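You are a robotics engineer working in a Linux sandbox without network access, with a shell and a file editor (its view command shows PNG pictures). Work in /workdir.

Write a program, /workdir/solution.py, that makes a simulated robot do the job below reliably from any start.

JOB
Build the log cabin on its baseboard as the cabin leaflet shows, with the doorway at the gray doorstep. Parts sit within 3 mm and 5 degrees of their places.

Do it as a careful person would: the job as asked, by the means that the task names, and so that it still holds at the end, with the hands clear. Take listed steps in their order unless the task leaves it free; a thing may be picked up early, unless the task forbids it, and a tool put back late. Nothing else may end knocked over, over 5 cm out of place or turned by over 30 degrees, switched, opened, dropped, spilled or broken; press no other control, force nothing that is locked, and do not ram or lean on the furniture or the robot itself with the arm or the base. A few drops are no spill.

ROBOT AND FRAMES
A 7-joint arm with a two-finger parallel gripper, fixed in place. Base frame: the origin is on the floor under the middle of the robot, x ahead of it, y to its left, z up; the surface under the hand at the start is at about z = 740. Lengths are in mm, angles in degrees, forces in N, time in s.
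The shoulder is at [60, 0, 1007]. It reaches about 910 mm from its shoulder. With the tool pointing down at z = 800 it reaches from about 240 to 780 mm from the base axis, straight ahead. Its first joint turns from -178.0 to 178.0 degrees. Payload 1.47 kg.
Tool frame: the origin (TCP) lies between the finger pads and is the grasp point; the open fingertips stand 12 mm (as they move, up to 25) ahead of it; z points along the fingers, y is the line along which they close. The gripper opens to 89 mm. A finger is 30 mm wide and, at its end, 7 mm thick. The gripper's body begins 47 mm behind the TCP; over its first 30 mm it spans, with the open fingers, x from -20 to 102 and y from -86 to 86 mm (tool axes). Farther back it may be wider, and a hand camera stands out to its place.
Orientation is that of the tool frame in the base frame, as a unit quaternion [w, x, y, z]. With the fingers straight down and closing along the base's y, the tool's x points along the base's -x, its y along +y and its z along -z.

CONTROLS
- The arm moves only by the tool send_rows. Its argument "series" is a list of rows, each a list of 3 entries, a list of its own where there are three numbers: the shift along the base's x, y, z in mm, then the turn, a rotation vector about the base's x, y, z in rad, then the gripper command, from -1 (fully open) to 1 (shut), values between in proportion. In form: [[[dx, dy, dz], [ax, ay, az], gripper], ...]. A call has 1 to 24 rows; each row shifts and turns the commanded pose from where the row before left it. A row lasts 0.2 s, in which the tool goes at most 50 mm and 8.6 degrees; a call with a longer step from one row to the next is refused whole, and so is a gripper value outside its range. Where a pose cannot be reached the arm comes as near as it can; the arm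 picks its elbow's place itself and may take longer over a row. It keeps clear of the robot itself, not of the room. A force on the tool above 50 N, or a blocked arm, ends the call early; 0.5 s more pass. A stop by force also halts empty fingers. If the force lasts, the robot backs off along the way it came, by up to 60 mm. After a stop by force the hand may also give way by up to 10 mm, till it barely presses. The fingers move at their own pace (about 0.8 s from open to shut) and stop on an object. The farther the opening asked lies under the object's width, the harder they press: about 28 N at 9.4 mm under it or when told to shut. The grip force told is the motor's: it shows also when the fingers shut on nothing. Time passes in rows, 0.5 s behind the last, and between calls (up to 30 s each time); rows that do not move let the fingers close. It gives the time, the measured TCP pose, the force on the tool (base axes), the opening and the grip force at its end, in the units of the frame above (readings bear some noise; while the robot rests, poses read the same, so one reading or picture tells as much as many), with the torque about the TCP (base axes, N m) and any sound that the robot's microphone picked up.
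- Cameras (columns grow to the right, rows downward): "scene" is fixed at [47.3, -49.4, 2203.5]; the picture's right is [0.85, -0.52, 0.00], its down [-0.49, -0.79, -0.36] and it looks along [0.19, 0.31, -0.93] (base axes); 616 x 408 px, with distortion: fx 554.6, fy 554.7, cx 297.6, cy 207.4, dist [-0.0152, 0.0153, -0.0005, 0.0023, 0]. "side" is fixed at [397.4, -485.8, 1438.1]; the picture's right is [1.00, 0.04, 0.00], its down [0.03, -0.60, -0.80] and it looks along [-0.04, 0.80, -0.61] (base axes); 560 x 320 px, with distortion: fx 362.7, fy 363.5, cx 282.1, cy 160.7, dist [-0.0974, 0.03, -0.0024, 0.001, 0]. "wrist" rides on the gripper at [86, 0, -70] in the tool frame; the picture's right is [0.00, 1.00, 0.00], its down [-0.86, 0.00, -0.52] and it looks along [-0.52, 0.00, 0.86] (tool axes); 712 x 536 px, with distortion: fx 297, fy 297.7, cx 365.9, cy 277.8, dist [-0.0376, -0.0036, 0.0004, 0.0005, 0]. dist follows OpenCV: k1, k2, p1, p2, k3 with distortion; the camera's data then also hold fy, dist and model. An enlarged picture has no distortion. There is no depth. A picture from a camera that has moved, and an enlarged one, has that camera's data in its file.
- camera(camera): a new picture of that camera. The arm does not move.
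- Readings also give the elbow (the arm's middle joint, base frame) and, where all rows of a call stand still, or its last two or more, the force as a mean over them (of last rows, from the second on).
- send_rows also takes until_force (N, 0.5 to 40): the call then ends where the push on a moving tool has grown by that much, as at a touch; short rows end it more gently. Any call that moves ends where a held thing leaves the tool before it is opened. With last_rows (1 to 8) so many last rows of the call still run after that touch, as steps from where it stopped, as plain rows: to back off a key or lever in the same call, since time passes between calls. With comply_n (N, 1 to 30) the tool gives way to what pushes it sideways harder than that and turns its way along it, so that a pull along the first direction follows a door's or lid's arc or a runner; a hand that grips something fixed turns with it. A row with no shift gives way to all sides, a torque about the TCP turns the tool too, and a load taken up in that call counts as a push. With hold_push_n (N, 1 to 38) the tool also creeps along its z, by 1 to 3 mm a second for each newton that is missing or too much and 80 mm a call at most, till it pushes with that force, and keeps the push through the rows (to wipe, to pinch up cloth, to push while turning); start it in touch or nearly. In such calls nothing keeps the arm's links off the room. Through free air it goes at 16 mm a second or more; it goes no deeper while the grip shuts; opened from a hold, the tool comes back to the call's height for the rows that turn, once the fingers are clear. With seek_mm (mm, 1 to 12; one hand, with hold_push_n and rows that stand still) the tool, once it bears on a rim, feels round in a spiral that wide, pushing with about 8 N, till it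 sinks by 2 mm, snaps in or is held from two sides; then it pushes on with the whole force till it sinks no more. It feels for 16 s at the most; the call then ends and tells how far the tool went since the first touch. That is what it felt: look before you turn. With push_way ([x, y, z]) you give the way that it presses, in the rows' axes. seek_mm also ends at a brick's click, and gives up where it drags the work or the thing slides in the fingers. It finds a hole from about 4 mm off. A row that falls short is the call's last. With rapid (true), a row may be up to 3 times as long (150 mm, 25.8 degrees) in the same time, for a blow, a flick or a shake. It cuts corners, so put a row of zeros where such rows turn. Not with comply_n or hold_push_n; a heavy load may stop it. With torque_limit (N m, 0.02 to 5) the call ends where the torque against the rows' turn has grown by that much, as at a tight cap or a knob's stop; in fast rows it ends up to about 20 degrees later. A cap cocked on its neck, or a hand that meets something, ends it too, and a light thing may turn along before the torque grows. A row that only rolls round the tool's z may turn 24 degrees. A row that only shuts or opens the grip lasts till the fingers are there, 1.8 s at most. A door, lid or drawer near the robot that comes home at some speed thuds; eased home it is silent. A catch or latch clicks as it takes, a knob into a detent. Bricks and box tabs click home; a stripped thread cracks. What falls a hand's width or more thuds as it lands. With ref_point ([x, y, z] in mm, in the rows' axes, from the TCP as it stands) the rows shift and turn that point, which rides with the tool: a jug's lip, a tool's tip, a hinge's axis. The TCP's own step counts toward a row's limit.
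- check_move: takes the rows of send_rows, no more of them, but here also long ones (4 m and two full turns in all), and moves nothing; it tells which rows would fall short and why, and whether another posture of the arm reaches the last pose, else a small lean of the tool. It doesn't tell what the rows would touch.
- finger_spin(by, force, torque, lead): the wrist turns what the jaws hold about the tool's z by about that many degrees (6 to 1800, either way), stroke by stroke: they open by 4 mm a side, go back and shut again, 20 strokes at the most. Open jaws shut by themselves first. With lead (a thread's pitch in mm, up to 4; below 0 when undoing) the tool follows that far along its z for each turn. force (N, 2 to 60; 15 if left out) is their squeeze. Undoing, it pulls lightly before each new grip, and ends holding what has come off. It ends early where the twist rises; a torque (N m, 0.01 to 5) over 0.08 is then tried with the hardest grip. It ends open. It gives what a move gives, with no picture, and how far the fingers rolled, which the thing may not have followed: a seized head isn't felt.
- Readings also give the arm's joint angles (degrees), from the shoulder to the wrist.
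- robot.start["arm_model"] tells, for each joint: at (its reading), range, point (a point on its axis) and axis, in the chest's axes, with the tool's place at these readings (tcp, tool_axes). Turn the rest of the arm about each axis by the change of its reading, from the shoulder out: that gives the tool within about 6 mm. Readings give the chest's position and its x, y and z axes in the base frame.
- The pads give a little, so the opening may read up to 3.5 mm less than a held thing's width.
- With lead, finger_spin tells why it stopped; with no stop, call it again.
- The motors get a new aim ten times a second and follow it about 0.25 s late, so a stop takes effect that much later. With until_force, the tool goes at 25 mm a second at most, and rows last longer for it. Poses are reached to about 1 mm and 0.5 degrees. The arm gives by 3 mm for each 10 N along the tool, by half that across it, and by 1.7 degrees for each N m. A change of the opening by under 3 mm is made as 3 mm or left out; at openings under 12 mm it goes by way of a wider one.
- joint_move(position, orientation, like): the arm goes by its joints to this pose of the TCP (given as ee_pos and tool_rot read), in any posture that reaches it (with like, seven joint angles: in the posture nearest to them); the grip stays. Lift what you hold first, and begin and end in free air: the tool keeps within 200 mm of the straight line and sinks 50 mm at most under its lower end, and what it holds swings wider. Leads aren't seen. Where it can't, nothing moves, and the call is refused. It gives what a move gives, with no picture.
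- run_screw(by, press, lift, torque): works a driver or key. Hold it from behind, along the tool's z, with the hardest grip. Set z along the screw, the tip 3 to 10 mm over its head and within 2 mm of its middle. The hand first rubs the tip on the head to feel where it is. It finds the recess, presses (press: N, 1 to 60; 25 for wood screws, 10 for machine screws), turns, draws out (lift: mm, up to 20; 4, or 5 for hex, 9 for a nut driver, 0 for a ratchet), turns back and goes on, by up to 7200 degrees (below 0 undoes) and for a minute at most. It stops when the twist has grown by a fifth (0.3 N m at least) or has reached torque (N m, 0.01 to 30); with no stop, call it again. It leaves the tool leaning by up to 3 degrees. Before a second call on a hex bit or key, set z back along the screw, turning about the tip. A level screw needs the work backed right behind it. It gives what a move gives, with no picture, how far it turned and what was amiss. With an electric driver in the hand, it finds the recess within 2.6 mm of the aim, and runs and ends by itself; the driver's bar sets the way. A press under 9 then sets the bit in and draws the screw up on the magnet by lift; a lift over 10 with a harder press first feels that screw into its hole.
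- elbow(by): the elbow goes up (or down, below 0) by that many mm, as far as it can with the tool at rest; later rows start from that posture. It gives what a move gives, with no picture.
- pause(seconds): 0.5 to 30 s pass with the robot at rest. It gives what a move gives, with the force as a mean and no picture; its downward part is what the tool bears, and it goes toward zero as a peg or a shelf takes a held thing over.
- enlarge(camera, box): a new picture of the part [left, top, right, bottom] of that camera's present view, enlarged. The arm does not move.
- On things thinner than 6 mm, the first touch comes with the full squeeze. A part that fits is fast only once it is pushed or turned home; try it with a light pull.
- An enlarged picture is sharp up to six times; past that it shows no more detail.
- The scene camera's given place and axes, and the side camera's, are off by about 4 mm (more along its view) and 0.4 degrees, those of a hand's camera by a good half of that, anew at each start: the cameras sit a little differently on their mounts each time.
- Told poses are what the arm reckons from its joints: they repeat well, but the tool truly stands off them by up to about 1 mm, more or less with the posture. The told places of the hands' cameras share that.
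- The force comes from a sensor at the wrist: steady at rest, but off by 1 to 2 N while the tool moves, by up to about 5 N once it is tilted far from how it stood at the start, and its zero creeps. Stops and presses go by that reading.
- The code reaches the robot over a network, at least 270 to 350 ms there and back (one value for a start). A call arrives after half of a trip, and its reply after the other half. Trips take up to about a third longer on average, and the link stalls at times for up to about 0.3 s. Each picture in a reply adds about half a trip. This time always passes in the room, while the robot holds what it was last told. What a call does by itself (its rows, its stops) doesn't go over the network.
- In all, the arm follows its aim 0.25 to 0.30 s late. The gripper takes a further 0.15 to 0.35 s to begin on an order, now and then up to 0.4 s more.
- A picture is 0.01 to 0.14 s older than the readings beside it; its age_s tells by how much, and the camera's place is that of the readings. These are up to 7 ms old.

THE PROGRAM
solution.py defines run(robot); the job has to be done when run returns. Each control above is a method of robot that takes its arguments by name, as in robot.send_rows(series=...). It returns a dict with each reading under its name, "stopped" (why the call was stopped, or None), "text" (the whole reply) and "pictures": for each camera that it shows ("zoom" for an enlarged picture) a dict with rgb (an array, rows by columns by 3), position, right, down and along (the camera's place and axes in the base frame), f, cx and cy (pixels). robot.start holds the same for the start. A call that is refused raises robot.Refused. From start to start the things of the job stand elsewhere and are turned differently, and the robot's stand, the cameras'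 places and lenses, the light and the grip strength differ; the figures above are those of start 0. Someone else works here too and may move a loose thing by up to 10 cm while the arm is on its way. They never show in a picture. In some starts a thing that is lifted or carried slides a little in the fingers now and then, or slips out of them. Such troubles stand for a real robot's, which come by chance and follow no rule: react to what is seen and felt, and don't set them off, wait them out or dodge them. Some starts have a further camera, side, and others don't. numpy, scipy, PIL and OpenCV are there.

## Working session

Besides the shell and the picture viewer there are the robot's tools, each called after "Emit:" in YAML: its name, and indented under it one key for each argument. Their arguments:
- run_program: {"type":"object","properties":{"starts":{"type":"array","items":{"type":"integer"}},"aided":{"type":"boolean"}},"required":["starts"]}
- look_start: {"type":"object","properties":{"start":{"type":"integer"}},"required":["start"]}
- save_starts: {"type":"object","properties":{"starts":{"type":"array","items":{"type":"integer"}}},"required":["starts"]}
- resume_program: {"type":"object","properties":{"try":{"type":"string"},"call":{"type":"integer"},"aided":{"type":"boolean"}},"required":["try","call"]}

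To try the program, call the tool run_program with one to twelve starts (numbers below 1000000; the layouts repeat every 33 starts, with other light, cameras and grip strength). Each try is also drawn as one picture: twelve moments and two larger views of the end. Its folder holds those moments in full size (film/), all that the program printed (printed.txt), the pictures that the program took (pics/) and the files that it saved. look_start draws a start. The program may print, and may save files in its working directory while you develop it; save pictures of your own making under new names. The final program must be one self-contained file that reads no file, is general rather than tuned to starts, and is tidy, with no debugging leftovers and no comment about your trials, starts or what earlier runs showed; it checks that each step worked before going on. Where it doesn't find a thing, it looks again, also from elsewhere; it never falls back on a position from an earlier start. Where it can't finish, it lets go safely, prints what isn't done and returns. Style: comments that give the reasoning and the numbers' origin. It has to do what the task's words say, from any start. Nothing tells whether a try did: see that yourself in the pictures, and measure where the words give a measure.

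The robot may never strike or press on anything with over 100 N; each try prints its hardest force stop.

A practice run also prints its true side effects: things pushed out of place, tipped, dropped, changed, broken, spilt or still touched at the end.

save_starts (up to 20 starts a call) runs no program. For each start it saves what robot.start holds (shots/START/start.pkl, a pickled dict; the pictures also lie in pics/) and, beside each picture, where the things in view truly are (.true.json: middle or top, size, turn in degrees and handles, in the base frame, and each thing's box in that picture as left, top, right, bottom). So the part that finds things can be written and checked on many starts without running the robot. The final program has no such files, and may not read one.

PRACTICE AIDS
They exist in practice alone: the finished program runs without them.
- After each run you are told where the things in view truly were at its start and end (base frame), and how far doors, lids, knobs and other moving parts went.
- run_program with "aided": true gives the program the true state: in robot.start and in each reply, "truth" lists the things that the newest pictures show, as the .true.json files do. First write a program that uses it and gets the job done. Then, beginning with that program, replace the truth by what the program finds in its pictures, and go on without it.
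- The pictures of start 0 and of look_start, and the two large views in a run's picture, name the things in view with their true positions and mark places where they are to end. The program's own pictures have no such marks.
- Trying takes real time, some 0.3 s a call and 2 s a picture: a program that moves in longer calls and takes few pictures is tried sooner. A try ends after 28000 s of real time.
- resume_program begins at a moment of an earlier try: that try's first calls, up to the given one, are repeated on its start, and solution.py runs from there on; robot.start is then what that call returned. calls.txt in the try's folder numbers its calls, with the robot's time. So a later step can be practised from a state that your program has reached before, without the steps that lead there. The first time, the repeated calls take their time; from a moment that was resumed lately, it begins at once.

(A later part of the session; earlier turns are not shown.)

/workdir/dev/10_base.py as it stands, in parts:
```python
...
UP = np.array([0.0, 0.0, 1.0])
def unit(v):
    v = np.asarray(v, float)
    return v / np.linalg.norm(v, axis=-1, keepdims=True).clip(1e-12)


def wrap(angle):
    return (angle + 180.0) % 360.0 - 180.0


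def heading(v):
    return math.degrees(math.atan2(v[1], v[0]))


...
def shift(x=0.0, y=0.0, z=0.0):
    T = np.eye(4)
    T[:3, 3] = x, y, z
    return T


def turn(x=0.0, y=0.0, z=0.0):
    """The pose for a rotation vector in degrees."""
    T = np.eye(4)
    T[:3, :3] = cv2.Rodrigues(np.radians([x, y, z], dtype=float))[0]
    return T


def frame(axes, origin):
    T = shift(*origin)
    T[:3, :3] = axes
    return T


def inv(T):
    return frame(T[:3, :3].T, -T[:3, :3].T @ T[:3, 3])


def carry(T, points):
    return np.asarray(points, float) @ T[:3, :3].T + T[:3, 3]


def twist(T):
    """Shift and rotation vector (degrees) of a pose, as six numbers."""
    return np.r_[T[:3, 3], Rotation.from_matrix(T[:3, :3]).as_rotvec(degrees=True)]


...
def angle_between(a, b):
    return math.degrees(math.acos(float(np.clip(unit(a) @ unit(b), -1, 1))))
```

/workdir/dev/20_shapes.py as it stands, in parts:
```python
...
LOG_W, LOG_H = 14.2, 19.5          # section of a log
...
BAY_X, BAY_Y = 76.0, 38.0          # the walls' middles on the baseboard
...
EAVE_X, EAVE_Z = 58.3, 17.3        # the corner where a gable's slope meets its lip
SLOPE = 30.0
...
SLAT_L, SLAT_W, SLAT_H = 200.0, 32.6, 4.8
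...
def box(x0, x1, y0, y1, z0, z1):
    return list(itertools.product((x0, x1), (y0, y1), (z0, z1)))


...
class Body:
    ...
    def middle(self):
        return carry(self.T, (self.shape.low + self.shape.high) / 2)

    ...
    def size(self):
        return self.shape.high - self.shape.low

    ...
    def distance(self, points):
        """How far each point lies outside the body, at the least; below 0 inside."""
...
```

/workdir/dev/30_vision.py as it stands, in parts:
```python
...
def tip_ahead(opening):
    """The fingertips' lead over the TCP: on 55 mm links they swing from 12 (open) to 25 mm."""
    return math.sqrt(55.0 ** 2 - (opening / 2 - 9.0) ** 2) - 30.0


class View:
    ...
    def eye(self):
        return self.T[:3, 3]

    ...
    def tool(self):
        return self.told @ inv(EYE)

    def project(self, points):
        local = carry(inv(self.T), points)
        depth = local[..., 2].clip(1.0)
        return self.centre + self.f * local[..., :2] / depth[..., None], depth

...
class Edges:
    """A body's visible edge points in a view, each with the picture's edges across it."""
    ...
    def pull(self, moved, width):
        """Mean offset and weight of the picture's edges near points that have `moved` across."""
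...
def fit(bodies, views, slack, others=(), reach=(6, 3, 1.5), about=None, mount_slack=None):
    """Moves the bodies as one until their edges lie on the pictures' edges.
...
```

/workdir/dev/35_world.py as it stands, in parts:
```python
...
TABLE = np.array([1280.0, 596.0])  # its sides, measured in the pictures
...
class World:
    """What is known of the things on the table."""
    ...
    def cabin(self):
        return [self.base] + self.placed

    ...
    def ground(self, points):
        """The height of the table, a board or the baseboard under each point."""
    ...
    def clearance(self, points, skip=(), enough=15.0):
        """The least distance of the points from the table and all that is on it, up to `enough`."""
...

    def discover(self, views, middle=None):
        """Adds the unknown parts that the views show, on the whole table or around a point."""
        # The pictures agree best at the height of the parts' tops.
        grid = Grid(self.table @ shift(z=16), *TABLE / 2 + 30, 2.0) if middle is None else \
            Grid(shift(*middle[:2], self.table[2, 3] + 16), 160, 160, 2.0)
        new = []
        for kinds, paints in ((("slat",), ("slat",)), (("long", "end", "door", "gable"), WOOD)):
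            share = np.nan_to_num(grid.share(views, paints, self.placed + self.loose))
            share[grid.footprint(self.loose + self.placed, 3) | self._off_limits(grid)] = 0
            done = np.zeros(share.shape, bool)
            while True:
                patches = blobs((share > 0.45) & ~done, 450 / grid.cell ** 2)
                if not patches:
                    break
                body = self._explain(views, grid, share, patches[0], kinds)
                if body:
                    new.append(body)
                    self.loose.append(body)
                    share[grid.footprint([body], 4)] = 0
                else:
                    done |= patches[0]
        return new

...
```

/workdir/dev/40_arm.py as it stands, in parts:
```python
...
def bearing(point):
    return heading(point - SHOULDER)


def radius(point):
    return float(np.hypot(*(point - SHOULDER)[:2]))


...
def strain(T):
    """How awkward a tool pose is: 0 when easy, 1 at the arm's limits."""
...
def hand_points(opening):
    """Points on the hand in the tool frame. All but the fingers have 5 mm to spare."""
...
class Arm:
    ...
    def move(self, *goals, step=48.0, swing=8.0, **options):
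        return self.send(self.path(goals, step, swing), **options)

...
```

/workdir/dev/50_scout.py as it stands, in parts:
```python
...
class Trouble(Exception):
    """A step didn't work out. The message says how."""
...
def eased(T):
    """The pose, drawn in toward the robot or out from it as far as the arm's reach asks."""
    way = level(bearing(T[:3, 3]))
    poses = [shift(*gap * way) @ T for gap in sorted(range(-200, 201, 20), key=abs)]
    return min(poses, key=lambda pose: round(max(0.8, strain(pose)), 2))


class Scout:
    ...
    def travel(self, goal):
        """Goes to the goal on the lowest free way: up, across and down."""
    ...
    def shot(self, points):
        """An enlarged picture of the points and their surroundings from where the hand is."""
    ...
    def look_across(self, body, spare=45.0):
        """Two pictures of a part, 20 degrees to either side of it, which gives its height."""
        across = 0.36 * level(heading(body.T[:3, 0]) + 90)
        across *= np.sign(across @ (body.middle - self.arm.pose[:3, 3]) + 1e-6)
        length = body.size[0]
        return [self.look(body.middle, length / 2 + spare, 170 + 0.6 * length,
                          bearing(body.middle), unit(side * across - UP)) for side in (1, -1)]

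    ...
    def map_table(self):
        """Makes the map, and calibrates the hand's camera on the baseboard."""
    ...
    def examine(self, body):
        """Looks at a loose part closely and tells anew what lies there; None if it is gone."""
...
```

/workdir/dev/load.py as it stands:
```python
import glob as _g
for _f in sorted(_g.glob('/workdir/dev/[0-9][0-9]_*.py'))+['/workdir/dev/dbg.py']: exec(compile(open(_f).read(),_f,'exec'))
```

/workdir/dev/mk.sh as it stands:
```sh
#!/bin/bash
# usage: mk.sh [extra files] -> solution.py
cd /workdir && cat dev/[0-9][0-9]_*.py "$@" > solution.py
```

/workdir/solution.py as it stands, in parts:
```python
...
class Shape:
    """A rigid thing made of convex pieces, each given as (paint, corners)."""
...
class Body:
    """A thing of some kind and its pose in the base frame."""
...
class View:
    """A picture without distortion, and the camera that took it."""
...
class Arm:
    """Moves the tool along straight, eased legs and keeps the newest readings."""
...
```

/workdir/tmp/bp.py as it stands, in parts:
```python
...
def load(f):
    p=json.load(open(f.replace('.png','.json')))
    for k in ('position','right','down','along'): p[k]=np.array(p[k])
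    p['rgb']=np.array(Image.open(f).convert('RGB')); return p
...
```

```bash
cd /workdir; cat > dev/60_plan.py <<'E'
# ---------------------------------------------------------------- seats and grips

HOVER = 50.0                       # the hand comes to a part, and leaves it, straight over this way
HALF_TURNS = [np.eye(4), turn(x=180), turn(z=180), turn(y=180)]
TWINS = {"long": HALF_TURNS, "end": HALF_TURNS, "slat": HALF_TURNS,   # turns that leave a part alike
         "door": HALF_TURNS[:2], "gable": HALF_TURNS[::2]}


class Seat:
    """A part's place in the cabin, as a pose in the baseboard's frame."""

    def __init__(self, name, kind, T):
        self.name, self.kind, self.T = name, kind, T
        self.entries = [T]         # the poses in which the part may be let go
        if kind == "slat":
            # Square to the back slope the hand would be out of reach, and its lower finger would
            # land on the slat below. So a slat is set on its upper edge, less steep than the roof.
            edge = shift(y=SLAT_W / 2, z=-SLAT_H / 2)
            self.entries = [T @ shift(y=SLAT_GAP) @ edge @ turn(x=-less) @ inv(edge)
                            for less in (9, 13, 17, 21)]


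SLAT_GAP = 2.0


def leaflet_seats():
    """The cabin leaflet's steps 2 to 10. Each course lies half a log over the one before."""
    seats = []
    for course in range(1, 8):
        z = course * LOG_H / 2
        sides = (("left", -1), ("right", 1))
        if course % 2:
            kind = "end" if course < 7 else "gable"
            parts = [(side, kind, shift(s * BAY_X, 0, z) @ turn(z=90)) for side, s in sides]
        else:
            parts = [("back", "long", shift(0, BAY_Y, z))]
            parts += [("front", "long", shift(0, -BAY_Y, z))] if course == 6 else [
                (side, "door", shift(s * (BAY_X - 18.5), -BAY_Y, z) @ turn(z=90 - s * 90))
                for side, s in sides]
        seats += [Seat(f"{side} {kind} of course {course}", kind, T) for side, kind, T in parts]
    eave = shift(0, -EAVE_X, 3 * LOG_H + EAVE_Z) @ turn(x=SLOPE)
    return seats + [Seat(f"{row} {side} slat", "slat",
                         turn(z=yaw) @ eave @ shift(y=(k + 0.5) * SLAT_W, z=SLAT_H / 2))
                    for k, row in enumerate(("lower", "upper"))
                    for side, yaw in (("back", 180), ("front", 0))]


class Grip:
    """A way to take a part across its section: the tool's pose and the opening to come with."""

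    def __init__(self, body, T, hold, width, opening):
        self.body, self.T, self.width, self.opening = body, T, width, opening
        self.hold = hold           # the part's pose in the tool frame


def grips(body, for_seating):
    """The reachable grips on a part, best first.

    For seating, the pads lie flat on the part, and its end (a doorway log's notched one) lies
    45 to 97 mm ahead, where the camera measures it well.
    """
    half = body.size[0] / 2
    best = {"door": -13.0}.get(body.kind, max(0.0, half - 88))
    stations = [best + s * gap for gap in (0, 5, 10, 18, 30, 45, 62, 80) for s in (-1, 1)][1:]
    rises = {"slat": (1.2,), "gable": (13.0, 22.0)}.get(body.kind, (2.5, 6.0, 10.5))
    if not body.upright:
        rises = (2.5, 6.0)
        if body.kind == "gable":
            stations = (0, -7, 7, -half - 1, half + 1)         # foot to apex, or foot to lip
    pitches = (0, -10, 10, -20, 20) if for_seating else (0, -15, 15, -30, 30, -45, 45)
    rolls = (0,) if for_seating else (0, -10, 10, -20, 20)
    options = itertools.product((0, 180), stations, rises, pitches, rolls, (12.0, 6.0))

    def cost(option):
        flip, along, rise, pitch, roll, spare = option
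        return (abs(along - best) / 20 + rises.index(rise) + abs(pitch) / 15 + abs(roll) / 5
                + 1.5 * (spare < 12) + wrists[flip] / 200)

    frames = {flip: body.resting @ turn(z=flip) for flip in (0, 180)}
    wrists = {flip: abs(wrap(heading((body.T @ F)[:3, 0]) - bearing(body.middle)))
              for flip, F in frames.items()}
    sections = {}
    for flip, along, rise, pitch, roll, spare in sorted(options, key=cost):
        if abs(along) > half + 1 or for_seating and (
                not 45 <= half - along <= 97 or body.kind == "door" and flip):
            continue
        if (flip, along) not in sections:
            points = carry(inv(frames[flip]), body.shape.at)
            across = points[abs(points[:, 0] - along) < 15, 1]
            sections[flip, along] = across.min(), across.max(), points[:, 2].min()
        low, high, under = sections[flip, along]
        # `rise` is the height of the fingertips' lowest corner over the part's underside.
        height = under + rise + 15 * abs(math.sin(math.radians(pitch))) \
            + (high - low) / 2 * abs(math.sin(math.radians(roll)))
        tips = frames[flip] @ shift(along, (low + high) / 2, height)
        hand = turn(y=pitch) @ turn(x=180) @ shift(z=-tip_ahead(high - low))
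        T = body.T @ tips @ turn(x=roll) @ hand
        if max(strain(T), strain(T @ shift(z=-HOVER))) < 0.95:
            # Rolled pads may or may not turn the part with them, so half of the roll is assumed.
            yield Grip(body, T, inv(tips @ turn(x=roll / 2) @ hand), high - low,
                       high - low + spare + 0.4 * abs(roll))


def is_free(world, grip):
    """Do the hand, on its way in and as it shuts, and the part, on its way out, stay clear?"""
    body = grip.body
    way = [grip.T @ shift(z=-back) for back in (0, 12, 28, HOVER)]
    return (all(world.clearance(carry(T, hand_points(round(grip.opening))), (), 2) >= 1.3 for T in way)
            and world.clearance(carry(grip.T, hand_points(round(grip.width))), [body], 2) >= 1.3
            and all(world.clearance(carry(T @ inv(grip.T) @ body.T, body.shape.at[::4]), [body], 2) > 0
                    for T in way[1:]))


def seating(world, seat, hold, width):
    """The pose, in the baseboard's frame, in which a part so held can be let go; or None."""
    for entry in seat.entries:
        poses = [entry @ twin for twin in TWINS[seat.kind]]
        tools = [(world.base.T @ pose @ inv(hold), pose) for pose in poses]
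        for T, pose in sorted(tools, key=lambda pair: strain(pair[0])):
            if T[2, 2] < -0.7 and max(strain(T), strain(shift(z=25) @ T)) < 0.92 and all(
                    world.clearance(carry(T @ shift(z=-back), hand_points(round(width + 8))), (), 2)
                    > 0.4 for back in (0, 10, 25)):
                return pose
    return None


def free_spots(world, body):
    """Poses in which the part would lie as it does now, but level, clear of all and easy to reach."""
    under = carry(inv(body.resting), body.shape.points)[:, 2].min()
    spots = carry(world.table, [(u, v, 0) for u in range(-560, 561, 20)
                                for v in range(60 - int(TABLE[1] / 2), 61, 20)])
    for spot in sorted(spots, key=lambda p: abs(radius(p) - 480) + math.dist(p, body.middle) / 4):
        for swing in (0, 180, 90, -90):
            T = (shift(*spot[:2], world.ground(spot[None])[0] - under)
                 @ turn(z=heading(world.table[:3, 0]) + swing) @ inv(body.resting))
            points = carry(T, body.shape.at[::4])
            if np.ptp(world.ground(points)) == 0 and world.has_room(points, 22.0, body):
                yield T


E
cat > dev/70_build.py <<'E'
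# ---------------------------------------------------------------- handling the parts

class Builder(Scout):
    """Takes the parts and sets them into the cabin."""

    def pick(self, grip):
        body, arm = grip.body, self.arm
        arm.grip(grip.opening)
        self.travel(grip.T @ shift(z=-HOVER))
        # A last look, as someone may have moved the part while the arm was on its way.
        seen = body.T
        self.world.slide(body, [self.shot(surroundings(body, 25))], (4, 2, 1.5))
        if body.match < 0.3 or abs(body.points - carry(seen, body.shape.points)).max() > 5:
            raise Trouble(f"the {body.kind} isn't where it was seen")
        T = body.T @ inv(seen) @ grip.T
        self.go(T @ shift(z=-28))
        self.go(T, step=4.0, until_force=5)
        arm.grip(0.0)
        # The pads give, so that the opening reads up to 3.5 mm less than the width.
        if not grip.width - 4.5 < arm.opening < grip.opening - 3.5:
            raise Trouble(f"the fingers shut to {arm.opening:.0f} mm on the {body.kind}")
        self.world.loose.remove(body)
        self.held, self.hold, self.width = body, grip.hold, arm.opening
        self.go(T @ shift(z=-10), T @ shift(z=-HOVER), step=15.0)
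        self.check_hold()

    def check_hold(self):
        if self.arm.opening < self.width - 4:
            raise Trouble(f"the {self.held.kind} slipped out")

    def let_go(self, spare=8.0):
        """Opens the fingers a little. The part counts as loose where the hand had it."""
        body, self.held = self.held, None
        body.T = self.arm.pose @ self.hold
        self.world.loose.append(body)
        self.arm.grip(self.width + spare + 1)
        return body

    def withdraw(self):
        T = self.arm.aim
        self.go(T @ shift(z=-8), step=8.0)
        self.go(T @ shift(z=-HOVER))

    def put(self, poses):
        """Sets the held part down in the first of the poses that suits the hand."""
        for pose in poses:
            T = pose @ inv(self.hold)
            way = [T @ shift(z=-back) for back in (0, 20, HOVER)]
            hand = hand_points(round(self.width + 9))
            if all(strain(P) < 0.8 and self.world.clearance(carry(P, hand), (), 2) > 1.3 for P in way):
                break
        else:
            raise Trouble(f"there is no room to set the {self.held.kind} down")
        self.travel(shift(z=40) @ T)
        self.check_hold()
        self.go(shift(z=10) @ T)
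        self.arm.move(shift(z=-6) @ T, step=1.5, until_force=4)
        body = self.let_go()
        self.withdraw()
        return body

    def find_cabin(self, views):
        """Measures where the cabin stands. Its height is known by touch."""
        world = self.world
        fit(world.cabin, views, [3, 3, 0.01, 0.01, 0.01, 0.7], world.loose + [self.held] * bool(self.held),
            (4, 2, 1.2))
        if world.base.match < 0.25:
            raise Trouble("the baseboard isn't where it was seen")

    def line_up(self, pose):
        """Measures the held part and the cabin in one picture; gives the tool's pose for seating.

        The picture is taken beside the wall, so that the part stands out against other colours.
        """
        world, body = self.world, self.held
        T = world.base.T @ pose @ inv(self.hold)
        side = unit((world.base.T @ pose)[:3, 1] * [1, 1, 0])
        side *= np.sign(side @ (T[:3, 3] - world.base.T[:3, 3]))
        self.travel(eased(shift(*38 * side + 70 * UP) @ T))
        self.check_hold()
        view = self.shot(carry(self.arm.aim, box(-20, 130, -85, 85, 80, 80)))
        tries = []
        for slide in (0, -7, 7, -14, 14, -22, 22):             # it may have slid in the fingers
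            body.T = view.tool @ shift(x=slide) @ self.hold
            if not slide:
                self.find_cabin([view])
            fit([body], [view], [5, 0.5, 1.0, 0.2, 1.5, 0.3], world.cabin, (5, 2.5, 1.2),
                about=view.tool @ shift(z=15))
            tries.append((body.match - 0.001 * abs(slide), inv(view.tool) @ body.T))
        body.match, self.hold = max(tries, key=lambda pair: pair[0])
        if body.match < 0.25:
            raise Trouble(f"the {body.kind} isn't to be seen in the fingers")
        return world.base.T @ pose @ inv(self.hold)

    def seat(self, seat, pose):
        """Lowers the held part into its seat, and lets go once it has sunk all the way."""
        for _ in range(3):
            T = self.line_up(pose)
            up = (self.world.base.T @ pose)[:3, 2]
            up *= np.sign(up[2])
            self.go(shift(*26 * up) @ T, shift(*13 * up) @ T, step=25.0)
            self.check_hold()
            touched = self.arm.move(shift(*-4 * up) @ T, step=1.2, until_force=4)
            self.height = (self.arm.pose - T)[:3, 3] @ up
            # A log whose notch has missed stays 4.9 mm high.
            if touched and self.height < 2.6:
                break
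            self.go(shift(*26 * up) @ T, step=10.0)
        else:
            raise Trouble(f"the {seat.name} doesn't go in")
        self.check_hold()
        body = self.let_go()
        self.withdraw()
        return body

    def misfit(self, body, seat):
        """Looks at a part in the cabin, and gives how far its corners are from where they belong."""
        views = self.look_across(body)
        self.find_cabin(views)
        place = self.world.base.T @ seat.T
        body.T = min((place @ twin for twin in TWINS[seat.kind]),
                     key=lambda T: np.linalg.norm(T - body.T))
        wanted = body.points
        fit([body], views, [3, 3, 3, 0.3, 2, 2], self.world.cabin, (5, 2.5, 1.2))
        return np.linalg.norm(body.points - wanted, axis=1).max()

    def fetch(self, seat):
        """Takes a part for the seat in a grip in which it can be seated; gives its pose there."""
        world = self.world
        for _ in range(8):
            parts = [body for body in world.loose if body.kind == seat.kind]
            if not parts:
                raise Trouble(f"no {seat.kind} is to be seen")
            body = self.examine(min(parts, key=lambda part: (not part.upright, radius(part.middle))))
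            if body is None:
                continue
            for grip in grips(body, for_seating=True) if body.upright else ():
                pose = seating(world, seat, grip.hold, grip.width) if is_free(world, grip) else None
                if pose is not None:
                    self.pick(grip)
                    return pose
            grip = next((grip for grip in grips(body, for_seating=False) if is_free(world, grip)), None)
            if grip is None:
                raise Trouble(f"the {body.kind} can't be gripped")
            self.pick(grip)
            self.put(free_spots(world, body))
        raise Trouble(f"no {seat.kind} could be taken")

    def build(self, seats):
        self.map_table()
        while seats:
            seat = seats[0]
            body = self.seat(seat, self.fetch(seat))
            off = self.misfit(body, seat)
            self.world.loose.remove(body)
            body.T = self.world.base.T @ seat.T
            self.world.placed.append(body)
            seats.pop(0)


def surroundings(body, spare):
    low, high = body.shape.low - spare, body.shape.high + spare
    return carry(body.T, box(low[0], high[0], low[1], high[1], low[2], high[2]))


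def run(robot):
    seats = leaflet_seats()
    Builder(robot).build(seats)
E
python3 - <<'E'
s=open('/workdir/dev/35_world.py').read()
s=s.replace('''    def discover(self''','''    def has_room(self, points, gap, but):
        """Are the points that far from all but the ground and that one part?"""
        return all(body.distance(points).min() > gap for body in self.cabin + self.loose + self.lumps
                   if body is not but and body.distance(points[:1])[0] < 250)

    def discover(self''')
open('/workdir/dev/35_world.py','w').write(s)
E
cat > dev/zz_debug.py <<'E'


# ======================= DEV ONLY
import pickle, time, traceback
np.set_printoptions(precision=1,suppress=True,linewidth=200)
LOG=open('log.txt','w')
def say(*a):
    print(*a,file=LOG,flush=True)
def desc(b):
    T=b.T; return '%s %s yaw %.1f pitch %.1f roll %.1f m %.2f'%(b.kind,b.middle.round(1),heading(T[:3,0]),math.degrees(math.asin(np.clip(T[2,0],-1,1))),math.degrees(math.atan2(T[2,1],T[2,2])),b.match)
def overlay(view,bodies,others=(),s=1.0,gam=0.7):
    im=cv2.resize((255*(view.rgb.clip(0,255)/255)**gam).astype('u1'),None,fx=s,fy=s,interpolation=cv2.INTER_CUBIC)
    for b in bodies:
        e=Edges(b,view,list(bodies)+list(others),1.5)
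        if not e.count: continue
        g,w=e.pull(np.zeros(e.count),0.4)
        for u,ww,su in zip(view.project(e.at)[0],w,e.sure):
            c=((0,255,0) if su else (0,255,255)) if ww>.4 else ((255,0,0) if su else (255,0,255))
            cv2.circle(im,tuple(int(x) for x in ((u+.5)*s-.5)*16),16,c,-1,cv2.LINE_AA,4)
    return im
class Counting:
    def __init__(s,r): s.r=r; s.n=0; s.start=r.start; s.Refused=r.Refused; s.last=r.start; s.pics={}
    def __getattr__(s,k):
        f=getattr(s.r,k)
        def g(**kw):
            s.n+=1; out=f(**kw); s.last=out
            if out.get('stopped') and 'as much as was asked' not in out['stopped']: say('   !',s.n,k,out['stopped'],out.get('contact_force'))
            if 'sound' in out and out['sound']: say('   sound',s.n,out['sound'])
            return out
        return g
def wrap_method(cls,name,after):
    f=getattr(cls,name)
    def g(self,*a,**k):
        r=f(self,*a,**k); after(self,r,*a,**k); return r
    setattr(cls,name,g)
def state(self): return {k:v for k,v in self.__dict__.items() if k not in('robot','arm','lens','views')},{k:v for k,v in self.arm.__dict__.items() if k not in ('robot','readings')}
def a_shot(self,v,*a): v.n=self.robot.n; self.views=getattr(self,'views',[])[-3:]+[v]
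wrap_method(Scout,'shot',a_shot)
def a_map(self,r):
    w=self.world; say(self.robot.n,'map',desc(w.base),'mount',twist(self.mount).round(2).tolist(),'tz %.1f'%w.table[2,3],'boards',len(w.boards),'lumps',len(w.lumps),{k:sum(b.kind==k for b in w.loose) for k in TWINS})
wrap_method(Scout,'map_table',a_map)
wrap_method(Scout,'examine',lambda s,r,b:say(s.robot.n,' examine',desc(r) if r else 'GONE '+desc(b)))
wrap_method(Builder,'pick',lambda s,r,g:say(s.robot.n,' pick',desc(g.body),'hold',twist(g.hold@turn(x=180))[:3],'lean %.0f'%angle_between(g.T[:3,2],-UP),'open %.1f -> %.1f'%(g.opening,s.arm.opening)))
wrap_method(Builder,'put',lambda s,r,p:say(s.robot.n,' put',desc(r)))
_line_up=Builder.line_up
def line_up(self,*a):
    h,b=self.hold,self.world.base.T
    try: return _line_up(self,*a)
    finally:
        if self.held:
            say(self.robot.n,' line_up dhold',twist(shift(z=-15)@self.hold@inv(h)@shift(z=15)).round(2).tolist(),'m %.2f'%self.held.match,'dbase',twist(inv(b)@self.world.base.T)[[0,1,5]].round(2).tolist(),'m %.2f'%self.world.base.match)
            v=self.views[-1]; self.held.T=v.tool@self.hold
            cv2.imwrite('o%04d.jpg'%v.n,overlay(v,self.world.cabin+[self.held])[...,::-1])
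Builder.line_up=line_up
wrap_method(Builder,'seat',lambda s,r,seat,p:say(s.robot.n,' seated h %.1f'%s.height))
def a_mis(s,r,b,seat):
    d=twist(inv(s.world.base.T@seat.T)@min((b.T@t for t in TWINS[b.kind]),key=lambda T:np.linalg.norm(T-s.world.base.T@seat.T)))
    say(s.robot.n,'==',seat.name,'off %.1f'%r,d,'m %.2f'%b.match,'t %.0f'%s.robot.last['clock'])
    for v in s.views[-2:]: cv2.imwrite('o%04d.jpg'%v.n,overlay(v,[b],s.world.cabin)[...,::-1])
wrap_method(Builder,'misfit',a_mis)
_fetch=Builder.fetch
def fetch(self,seat):
    pickle.dump(state(self),open('s%04d.pkl'%self.robot.n,'wb')); say(self.robot.n,'fetch',seat.name)
    return _fetch(self,seat)
Builder.fetch=fetch
_run=run
def run(robot):
    try: _run(Counting(robot))
    except Exception: say(traceback.format_exc()); print(traceback.format_exc()[-600:])
E
dev/mk.sh dev/zz_debug.py; python3 -c "
exec(open('/workdir/dev/load.py').read())
for s in leaflet_seats(): print(s.name, s.T[:3,3])"
```

```text
left end of course 1 [-76.     0.     9.75]
right end of course 1 [76.    0.    9.75]
back long of course 2 [ 0.  38.  19.5]
left door of course 2 [-57.5 -38.   19.5]
right door of course 2 [ 57.5 -38.   19.5]
left end of course 3 [-76.     0.    29.25]
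right end of course 3 [76.    0.   29.25]
back long of course 4 [ 0. 38. 39.]
left door of course 4 [-57.5 -38.   39. ]
right door of course 4 [ 57.5 -38.   39. ]
left end of course 5 [-76.     0.    48.75]
right end of course 5 [76.    0.   48.75]
back long of course 6 [ 0.  38.  58.5]
front long of course 6 [  0.  -38.   58.5]
left gable of course 7 [-76.     0.    68.25]
right gable of course 7 [76.    0.   68.25]
lower back slat [ 0.   45.38 86.03]
lower front slat [  0.   -45.38  86.03]
upper back slat [  0.    17.15 102.33]
upper front slat [  0.   -17.15 102.33]
```

Emit:
run_program:
  starts: [0]

```text
start 0: the program ran to its end; ended at 98 s after 56 calls; force stops 0; side effects: none; picture: runs/012_start0/film.png
truly, at the start (base frame, mm): cabin baseboard middle [309.0, 384.0, 755.0], turned -64.0 degrees; end wall log middle [-76.0, 570.0, 759.0], turned -72.0 degrees; end wall log middle [45.0, 472.0, 759.0], turned -45.0 degrees; doorway log middle [189.0, 540.0, 759.0], turned 102.0 degrees; doorway log middle [247.0, 622.0, 759.0], turned 45.0 degrees; long wall log middle [11.0, 704.0, 759.0], turned -42.0 degrees; end wall log middle [-27.0, 607.0, 759.0], turned -45.0 degrees; end wall log middle [76.0, 503.0, 759.0], turned -45.0 degrees; doorway log middle [580.0, 30.0, 759.0], turned 86.0 degrees; doorway log middle [672.0, 129.0, 759.0], turned 95.0 degrees; long wall log middle [92.0, 679.0, 759.0], turned -45.0 degrees; end wall log middle [5.0, 639.0, 759.0], turned -45.0 degrees; end wall log middle [108.0, 535.0, 759.0], turned -45.0 degrees; long wall log middle [70.0, 750.0, 759.0], turned -42.0 degrees; long wall log middle [156.0, 742.0, 759.0], turned -45.0 degrees; cabin gable middle [568.0, 265.0, 775.0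], turned -48.0 degrees
truly, at the end (base frame, mm): cabin baseboard middle [309.0, 384.0, 755.0], turned -64.0 degrees; end wall log middle [-76.0, 570.0, 759.0], turned -72.0 degrees; end wall log middle [45.0, 472.0, 759.0], turned -45.0 degrees; doorway log middle [189.0, 540.0, 759.0], turned 102.0 degrees; doorway log middle [247.0, 622.0, 759.0], turned 45.0 degrees; long wall log middle [11.0, 704.0, 759.0], turned -42.0 degrees; end wall log middle [-27.0, 607.0, 759.0], turned -45.0 degrees; end wall log middle [76.0, 503.0, 759.0], turned -45.0 degrees; doorway log middle [580.0, 30.0, 759.0], turned 86.0 degrees; doorway log middle [672.0, 129.0, 759.0], turned 95.0 degrees; long wall log middle [92.0, 679.0, 759.0], turned -45.0 degrees; end wall log middle [5.0, 639.0, 759.0], turned -45.0 degrees; end wall log middle [108.0, 535.0, 759.0], turned -45.0 degrees; long wall log middle [70.0, 750.0, 759.0], turned -42.0 degrees; long wall log middle [156.0, 742.0, 759.0], turned -45.0 degrees; cabin gable middle [568.0, 265.0, 775.0], turned -48.0 degrees
: _run(Counting(robot))
         ~~~~^^^^^^^^^^^^^^^^^
  File "solution.py", line 1451, in run
    Builder(robot).build(seats)
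    ~~~~~~~~~~~~~~~~~~~~^^^^^^^
  File "solution.py", line 1436, in build
    body = self.seat(seat, self.fetch(seat))
                           ~~~~~~~~~~^^^^^^
  File "solution.py", line 1514, in fetch
    pickle.dump(state(self),open('s%04d.pkl'%self.robot.n,'wb')); say(self.robot.n,'fetch',seat.name)
    ~~~~~~~~~~~^^^^^^^^^^^^^^^^^^^^^^^^^^^^^^^^^^^^^^^^^^^^^^^^^
_pickle.PicklingError: Can't pickle <class '<run_path>.World'>: import of module '<run_path>' failed
```

```bash
cd /workdir; python3 - <<'E'
s=open('dev/zz_debug.py').read()
old=s[s.index("def state(self)"):s.index("def a_shot")]
new='''def state(self):
    w=self.world; pk=lambda L:[(b.kind,b.T,b.shape.points if b.kind=='lump' else None) for b in L]
    return dict(n=self.robot.n,mount=self.mount,cast=self.cast,bias=self.arm.bias,aim=self.arm.aim,asked=self.arm.asked,table=w.table,base=w.base.T,
        placed=pk(w.placed),loose=pk(w.loose),boards=pk(w.boards),lumps=pk(w.lumps),lens=(self.lens.f,self.lens.centre))
def world_of(S):
    w=World.__new__(World); w.table=S['table']; w.base=Body('base',S['base'])
    for k in ('placed','loose','boards','lumps'): setattr(w,k,[Body(a,T,None if P is None else Shape([('table',P)])) for a,T,P in S[k]])
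    return w
def revive(robot,S):
    self=Builder.__new__(Builder); robot.n=S['n']; self.robot=robot
    a=self.arm=Arm.__new__(Arm); a.robot=robot; a.readings=robot.start; a.bias=S['bias']; a.aim=S['aim']; a.asked=S['asked']
    self.lens=View.__new__(View); self.lens.f,self.lens.centre=S['lens']
    self.mount,self.cast,self.world,self.held,self.hold=S['mount'],S['cast'],world_of(S),None,None
    self.map_table=lambda:None
    return self
RESUME=None; TEST=None
'''
s=s.replace(old,new)
s=s.replace("    try: _run(Counting(robot))\n","""    try:
        if RESUME:
            import base64; b=revive(Counting(robot),pickle.loads(base64.b64decode(RESUME)))
            if TEST: TEST(b)
            else: b.build(leaflet_seats()[len(b.world.placed):])
        else: _run(Counting(robot))
""")
open('dev/zz_debug.py','w').write(s)
E
cat > dev/res.sh <<'E'
#!/bin/bash
# usage: res.sh runs/NNN_startS call [extra files] -> solution.py that resumes from the saved state
cd /workdir; f=$(printf "%s/s%04d.pkl" $1 $2); shift; shift
echo "RESUME='$(base64 -w0 $f)'" > tmp/resume.py; dev/mk.sh dev/zz_debug.py tmp/resume.py "$@"
E
chmod +x dev/res.sh; dev/mk.sh dev/zz_debug.py; cat runs/012_start0/log.txt | head -3
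```

```text
56 map base [308.8 384.1 756.5] yaw -64.0 pitch -0.0 roll 0.1 m 0.72 mount [1.43, 2.21, 1.51, 0.13, 0.07, -0.12] tz 741.0 boards 2 lumps 3 {'long': 4, 'end': 6, 'slat': 4, 'door': 4, 'gable': 2}
Traceback (most recent call last):
  File "solution.py", line 1519, in run
```

Emit:
run_program:
  starts: [0]

```text
start 0: the program ran to its end; ended at 161 s after 88 calls; force stops 0; side effects: none; picture: runs/013_start0/film.png
truly, at the start (base frame, mm): cabin baseboard middle [309.0, 384.0, 755.0], turned -64.0 degrees; end wall log middle [-76.0, 570.0, 759.0], turned -72.0 degrees; end wall log middle [45.0, 472.0, 759.0], turned -45.0 degrees; doorway log middle [189.0, 540.0, 759.0], turned 102.0 degrees; doorway log middle [247.0, 622.0, 759.0], turned 45.0 degrees; long wall log middle [11.0, 704.0, 759.0], turned -42.0 degrees; end wall log middle [-27.0, 607.0, 759.0], turned -45.0 degrees; end wall log middle [76.0, 503.0, 759.0], turned -45.0 degrees; doorway log middle [580.0, 30.0, 759.0], turned 86.0 degrees; doorway log middle [672.0, 129.0, 759.0], turned 95.0 degrees; long wall log middle [92.0, 679.0, 759.0], turned -45.0 degrees; end wall log middle [5.0, 639.0, 759.0], turned -45.0 degrees; end wall log middle [108.0, 535.0, 759.0], turned -45.0 degrees; long wall log middle [70.0, 750.0, 759.0], turned -42.0 degrees; long wall log middle [156.0, 742.0, 759.0], turned -45.0 degrees; cabin gable middle [568.0, 265.0, 775.0], turned -48.0 degrees
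truly, at the end (base frame, mm): cabin baseboard middle [309.0, 384.0, 755.0], turned -64.0 degrees; end wall log middle [-76.0, 570.0, 759.0], turned -72.0 degrees; end wall log middle [282.0, 456.0, 771.0], turned -154.0 degrees; doorway log middle [189.0, 540.0, 759.0], turned 102.0 degrees; doorway log middle [247.0, 622.0, 759.0], turned 45.0 degrees; long wall log middle [11.0, 704.0, 759.0], turned -42.0 degrees; end wall log middle [-27.0, 607.0, 759.0], turned -45.0 degrees; end wall log middle [76.0, 503.0, 759.0], turned -45.0 degrees; doorway log middle [580.0, 30.0, 759.0], turned 86.0 degrees; doorway log middle [672.0, 129.0, 759.0], turned 95.0 degrees; long wall log middle [92.0, 679.0, 759.0], turned -45.0 degrees; end wall log middle [5.0, 639.0, 759.0], turned -45.0 degrees; end wall log middle [108.0, 535.0, 759.0], turned -45.0 degrees; long wall log middle [70.0, 750.0, 759.0], turned -42.0 degrees; long wall log middle [156.0, 742.0, 759.0], turned -45.0 degrees; cabin gable middle [568.0, 265.0, 775.0], turned -48.0 degrees

          ~~~~^^^^^^^^^^^^^^^^^
  File "solution.py", line 1451, in run
    Builder(robot).build(seats)
    ~~~~~~~~~~~~~~~~~~~~^^^^^^^
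  File "solution.py", line 1437, in build
    off = self.misfit(body, seat)
  File "solution.py", line 1485, in g
    r=f(self,*a,**k); after(self,r,*a,**k); return r
                      ~~~~~^^^^^^^^^^^^^^^
  File "solution.py", line 1524, in a_mis
    say(s.robot.n,'==',seat.name,'off %.1f'%r,d,'m %.2f'%b.match,'t %.0f'%s.robot.last['clock'])
                                                                          ~~~~~~~~~~~~^^^^^^^^^
KeyError: 'clock'
```

```bash
cd /workdir; sed -i "s/s.robot.last\['clock'\]/s.arm.readings['clock']/" dev/zz_debug.py; grep -v "^ *File\|^    " runs/013_start0/log.txt | head; dev/res.sh runs/013_start0 56; ls runs/013_start0
```

```text
60 map base [308.8 384.1 756.4] yaw -64.0 pitch -0.0 roll 0.1 m 0.72 mount [1.42, 2.63, 1.73, 0.18, 0.07, -0.1] tz 740.9 boards 2 lumps 3 {'long': 4, 'end': 6, 'slat': 4, 'door': 4, 'gable': 2}
60 fetch left end of course 1
66  examine end [ 44.5 471.5 759.7] yaw 135.0 pitch -0.0 roll -0.0 m 0.61
74  pick end [ 44.2 472.1 759.7] yaw 134.7 pitch -0.0 roll -0.0 m 0.70 hold [ 0.   0.  17.7] lean 0 open 26.2 -> 14.4
77  line_up dhold [1.36, 0.46, 0.18, 0.0, 0.83, 0.05] m 0.60 dbase [0.15, -0.68, -0.08] m 0.78
82  seated h 0.5
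Traceback (most recent call last):
KeyError: 'clock'

calls.txt
film
film.png
log.txt
o0077.jpg
pics
printed.txt
s0060.pkl
solution.pybase64: runs/013_start0/s0056.pkl: No such file or directory
```

Emit:
resume_program:
  try: "013_start0"
  call: 56

```text
start 0: the program ran to its end; ended at 94 s after 0 calls; force stops 0; side effects: none; picture: runs/014_start0/film.png
truly, at the start (base frame, mm): cabin baseboard middle [309.0, 384.0, 755.0], turned -64.0 degrees; end wall log middle [-76.0, 570.0, 759.0], turned -72.0 degrees; end wall log middle [45.0, 472.0, 759.0], turned -45.0 degrees; doorway log middle [189.0, 540.0, 759.0], turned 102.0 degrees; doorway log middle [247.0, 622.0, 759.0], turned 45.0 degrees; long wall log middle [11.0, 704.0, 759.0], turned -42.0 degrees; end wall log middle [-27.0, 607.0, 759.0], turned -45.0 degrees; end wall log middle [76.0, 503.0, 759.0], turned -45.0 degrees; doorway log middle [580.0, 30.0, 759.0], turned 86.0 degrees; doorway log middle [672.0, 129.0, 759.0], turned 95.0 degrees; long wall log middle [92.0, 679.0, 759.0], turned -45.0 degrees; end wall log middle [5.0, 639.0, 759.0], turned -45.0 degrees; end wall log middle [108.0, 535.0, 759.0], turned -45.0 degrees; long wall log middle [70.0, 750.0, 759.0], turned -42.0 degrees; long wall log middle [156.0, 742.0, 759.0], turned -45.0 degrees; cabin gable middle [568.0, 265.0, 775.0], turned -48.0 degrees
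truly, at the end (base frame, mm): cabin baseboard middle [309.0, 384.0, 755.0], turned -64.0 degrees; end wall log middle [-76.0, 570.0, 759.0], turned -72.0 degrees; end wall log middle [45.0, 472.0, 759.0], turned -45.0 degrees; doorway log middle [189.0, 540.0, 759.0], turned 102.0 degrees; doorway log middle [247.0, 622.0, 759.0], turned 45.0 degrees; long wall log middle [11.0, 704.0, 759.0], turned -42.0 degrees; end wall log middle [-27.0, 607.0, 759.0], turned -45.0 degrees; end wall log middle [76.0, 503.0, 759.0], turned -45.0 degrees; doorway log middle [580.0, 30.0, 759.0], turned 86.0 degrees; doorway log middle [672.0, 129.0, 759.0], turned 95.0 degrees; long wall log middle [92.0, 679.0, 759.0], turned -45.0 degrees; end wall log middle [5.0, 639.0, 759.0], turned -45.0 degrees; end wall log middle [108.0, 535.0, 759.0], turned -45.0 degrees; long wall log middle [70.0, 750.0, 759.0], turned -42.0 degrees; long wall log middle [156.0, 742.0, 759.0], turned -45.0 degrees; cabin gable middle [568.0, 265.0, 775.0], turned -48.0 degrees
Traceback (most recent call last):
  File "solution.py", line 1539, in run
    else: _run(Counting(robot))
          ~~~~^^^^^^^^^^^^^^^^^
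  File "solution.py", line 1451, in run
    Builder(robot).build(seats)
    ~~~~~~~^^^^^^^
  File "solution.py", line 1000, in __init__
    self.robot, self.arm = robot, Arm(robot)
                                  ~~~^^^^^^^
  File "solution.py", line 881, in __init__
    self.agree_with(View(robot.start["pictures"]["wrist"]), 1.0)
                         ~~~~~~~~~~~~~~~~~~~~~~~^^^^^^^^^
KeyError: 'wrist'
```

```bash
cd /workdir; wc -l dev/[0-9]*.py; dev/res.sh runs/013_start0 60; python3 -c "
from PIL import Image
Image.open('runs/013_start0/o0077.jpg').resize((1424,int(2*Image.open('runs/013_start0/o0077.jpg').size[1]))).save('tmp/a.png')"
```

```text
   86 dev/10_base.py
  166 dev/20_shapes.py
  238 dev/30_vision.py
  308 dev/35_world.py
  160 dev/40_arm.py
  185 dev/50_scout.py
  140 dev/60_plan.py
  168 dev/70_build.py
 1451 total
```

View /workdir/tmp/a.png

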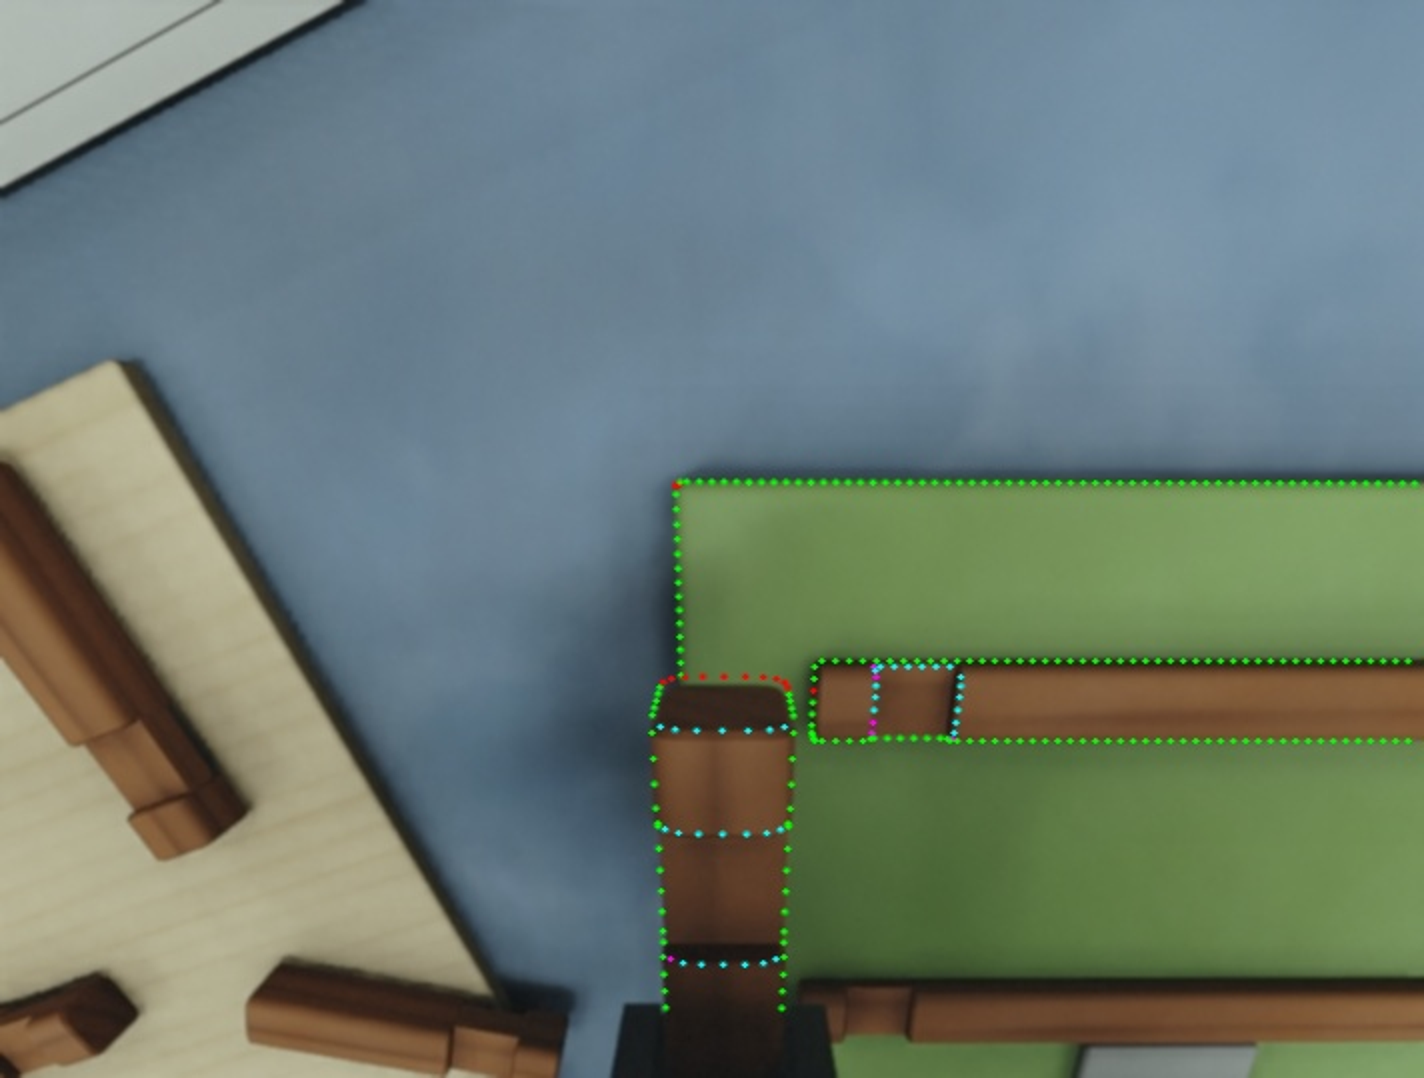

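Emit:
resume_program:
  try: "013_start0"
  call: 60

```text
start 0: the program ran to its end; ended at 363 s after 148 calls; force stops 0; side effects: cabin door is still touched; picture: runs/015_start0/film.png
truly, at the start (base frame, mm): cabin baseboard middle [309.0, 384.0, 755.0], turned -64.0 degrees; end wall log middle [-76.0, 570.0, 759.0], turned -72.0 degrees; end wall log middle [45.0, 472.0, 759.0], turned -45.0 degrees; doorway log middle [189.0, 540.0, 759.0], turned 102.0 degrees; doorway log middle [247.0, 622.0, 759.0], turned 45.0 degrees; long wall log middle [11.0, 704.0, 759.0], turned -42.0 degrees; end wall log middle [-27.0, 607.0, 759.0], turned -45.0 degrees; end wall log middle [76.0, 503.0, 759.0], turned -45.0 degrees; doorway log middle [580.0, 30.0, 759.0], turned 86.0 degrees; doorway log middle [672.0, 129.0, 759.0], turned 95.0 degrees; long wall log middle [92.0, 679.0, 759.0], turned -45.0 degrees; end wall log middle [5.0, 639.0, 759.0], turned -45.0 degrees; end wall log middle [108.0, 535.0, 759.0], turned -45.0 degrees; long wall log middle [70.0, 750.0, 759.0], turned -42.0 degrees; long wall log middle [156.0, 742.0, 759.0], turned -45.0 degrees; cabin gable middle [568.0, 265.0, 775.0], turned -48.0 degrees
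truly, at the end (base frame, mm): cabin baseboard middle [309.0, 384.0, 755.0], turned -64.0 degrees; end wall log middle [-76.0, 570.0, 759.0], turned -72.0 degrees; end wall log middle [282.0, 456.0, 771.0], turned -154.0 degrees; doorway log middle [306.0, 322.0, 806.0], turned 116.0 degrees; doorway log middle [247.0, 622.0, 759.0], turned 45.0 degrees; long wall log middle [11.0, 704.0, 759.0], turned -42.0 degrees; end wall log middle [-27.0, 607.0, 759.0], turned -45.0 degrees; end wall log middle [350.0, 320.0, 771.0], turned -154.0 degrees; doorway log middle [256.0, 422.0, 781.0], turned -64.0 degrees; doorway log middle [672.0, 129.0, 759.0], turned 95.0 degrees; long wall log middle [350.0, 404.0, 781.0], turned -64.0 degrees; end wall log middle [5.0, 639.0, 759.0], turned -45.0 degrees; end wall log middle [108.0, 535.0, 759.0], turned -45.0 degrees; long wall log middle [70.0, 750.0, 759.0], turned -42.0 degrees; long wall log middle [156.0, 742.0, 759.0], turned -45.0 degrees; cabin gable middle [568.0, 265.0, 775.0], turned -48.0 degrees
Traceback (most recent call last):
  File "solution.py", line 1538, in run
    else: b.build(leaflet_seats()[len(b.world.placed):])
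          ~~~~~~~^^^^^^^^^^^^^^^^^^^^^^^^^^^^^^^^^^^^^^^
  File "solution.py", line 1436, in build
    body = self.seat(seat, self.fetch(seat))
  File "solution.py", line 1485, in g
    r=f(self,*a,**k); after(self,r,*a,**k); return r
  File "solution.py", line 1393, in seat
    raise Trouble(f"the {seat.name} doesn't go in")
<run_path>.Trouble: the right door of course 2 doesn't go in
```

```bash
cd /workdir; grep -v "^ *File\|^    " runs/015_start0/log.txt; ls runs/015_start0; cat > tmp/m.py <<'E'
import sys,cv2,numpy as np
from PIL import Image
# m.py cols scale files...
cols=int(sys.argv[1]); sc=float(sys.argv[2]); fs=sys.argv[3:]
ims=[cv2.resize(np.array(Image.open(f).convert('RGB')),None,fx=sc,fy=sc,interpolation=cv2.INTER_AREA if sc<1 else cv2.INTER_CUBIC) for f in fs]
w=max(i.shape[1] for i in ims);h=max(i.shape[0] for i in ims); rows=(len(ims)+cols-1)//cols
M=np.zeros((h*rows,w*cols,3),'u1')
for k,i in enumerate(ims):
    M[(k//cols)*h:(k//cols)*h+i.shape[0],(k%cols)*w:(k%cols)*w+i.shape[1]]=i
    cv2.putText(M,fs[k].split('/')[-1],((k%cols)*w+3,(k//cols)*h+14),0,.5,(255,255,0))
Image.fromarray(M).save('/workdir/tmp/a.png')
E
```

```text
60 fetch left end of course 1
66  examine end [ 44.5 471.6 759.7] yaw 134.9 pitch -0.0 roll -0.0 m 0.58
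74  pick end [ 44.3 472.  759.7] yaw 134.8 pitch -0.0 roll -0.0 m 0.69 hold [ 0.   0.  17.7] lean 0 open 26.2 -> 14.4
77  line_up dhold [1.21, 0.47, 0.18, 0.0, 0.8, 0.03] m 0.60 dbase [0.14, -0.77, -0.07] m 0.76
82  seated h 0.5
88 == left end of course 1 off 0.9 [-0.7 -0.2 -0.3 -0.2  0.2 -0. ] m 0.64 t 154
88 fetch right end of course 1
94  examine end [ 76.5 503.4 759.7] yaw 135.0 pitch -0.0 roll -0.0 m 0.55
102  pick end [ 76.2 503.9 759.7] yaw 134.7 pitch -0.0 roll -0.0 m 0.70 hold [ 0.   0.  17.7] lean 0 open 26.2 -> 14.4
105  line_up dhold [0.65, 0.42, 0.17, 0.01, 0.52, 0.11] m 0.66 dbase [-0.71, -0.72, 0.02] m 0.71
110  seated h 0.0
117 == right end of course 1 off 0.8 [-0.7 -0.1  0.  -0.2  0.1  0.2] m 0.65 t 203
117 fetch back long of course 2
123  examine long [ 92.2 678.5 759.7] yaw 134.9 pitch -0.0 roll 0.0 m 0.59
132  pick long [ 95.8 678.5 759.7] yaw 134.4 pitch -0.0 roll 0.0 m 0.43 hold [-7.   0.  17.7] lean 0 open 26.2 -> 14.4
135  line_up dhold [-26.31, 0.5, -1.48, 0.01, -0.32, 0.06] m 0.66 dbase [-0.31, -0.61, -0.11] m 0.74
140  seated h 1.3
146 == back long of course 2 off 0.9 [ 0.6 -0.5  0.3  0.1 -0.1  0.1] m 0.77 t 252
146 fetch left door of course 2
153  examine door [579.5  29.3 759.7] yaw -93.8 pitch -0.0 roll -0.0 m 0.71
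161  pick door [579.   29.4 759.7] yaw -93.6 pitch -0.0 roll -0.0 m 0.70 hold [13.   0.  17.7] lean 0 open 26.2 -> 14.4
165  line_up dhold [0.48, 0.41, -0.24, 0.0, 1.72, 0.08] m 0.54 dbase [0.44, 0.37, 0.05] m 0.80
170  seated h 0.7
176 == left door of course 2 off 1.2 [-0.7  0.6  0.  -0.   0.8 -0. ] m 0.71 t 307
176 fetch right door of course 2
182  examine door [188.9 539.3 759.7] yaw -77.7 pitch 0.0 roll -0.0 m 0.68
190  pick door [188.  539.7 759.7] yaw -77.7 pitch 0.0 roll -0.0 m 0.65 hold [13.   0.  17.7] lean 0 open 26.2 -> 14.4
193  line_up dhold [1.5, 0.37, 0.55, -0.0, 1.31, 0.05] m 0.60 dbase [-0.9, 0.04, 0.03] m 0.79
199  line_up dhold [0.31, 0.01, 0.33, -0.0, 0.93, 0.02] m 0.57 dbase [-0.06, 0.08, -0.05] m 0.79
205  line_up dhold [0.48, 0.09, -0.08, -0.0, 0.95, -0.01] m 0.53 dbase [0.04, 0.06, 0.06] m 0.74
Traceback (most recent call last):
<run_path>.Trouble: the right door of course 2 doesn't go in

calls.txt
film
film.png
log.txt
o0077.jpg
o0085.jpg
o0088.jpg
o0105.jpg
o0114.jpg
o0117.jpg
o0135.jpg
o0143.jpg
o0146.jpg
o0165.jpg
o0173.jpg
o0176.jpg
o0193.jpg
o0199.jpg
o0205.jpg
pics
printed.txt
s0060.pkl
s0088.pkl
s0117.pkl
s0146.pkl
s0176.pkl
solution.py
```

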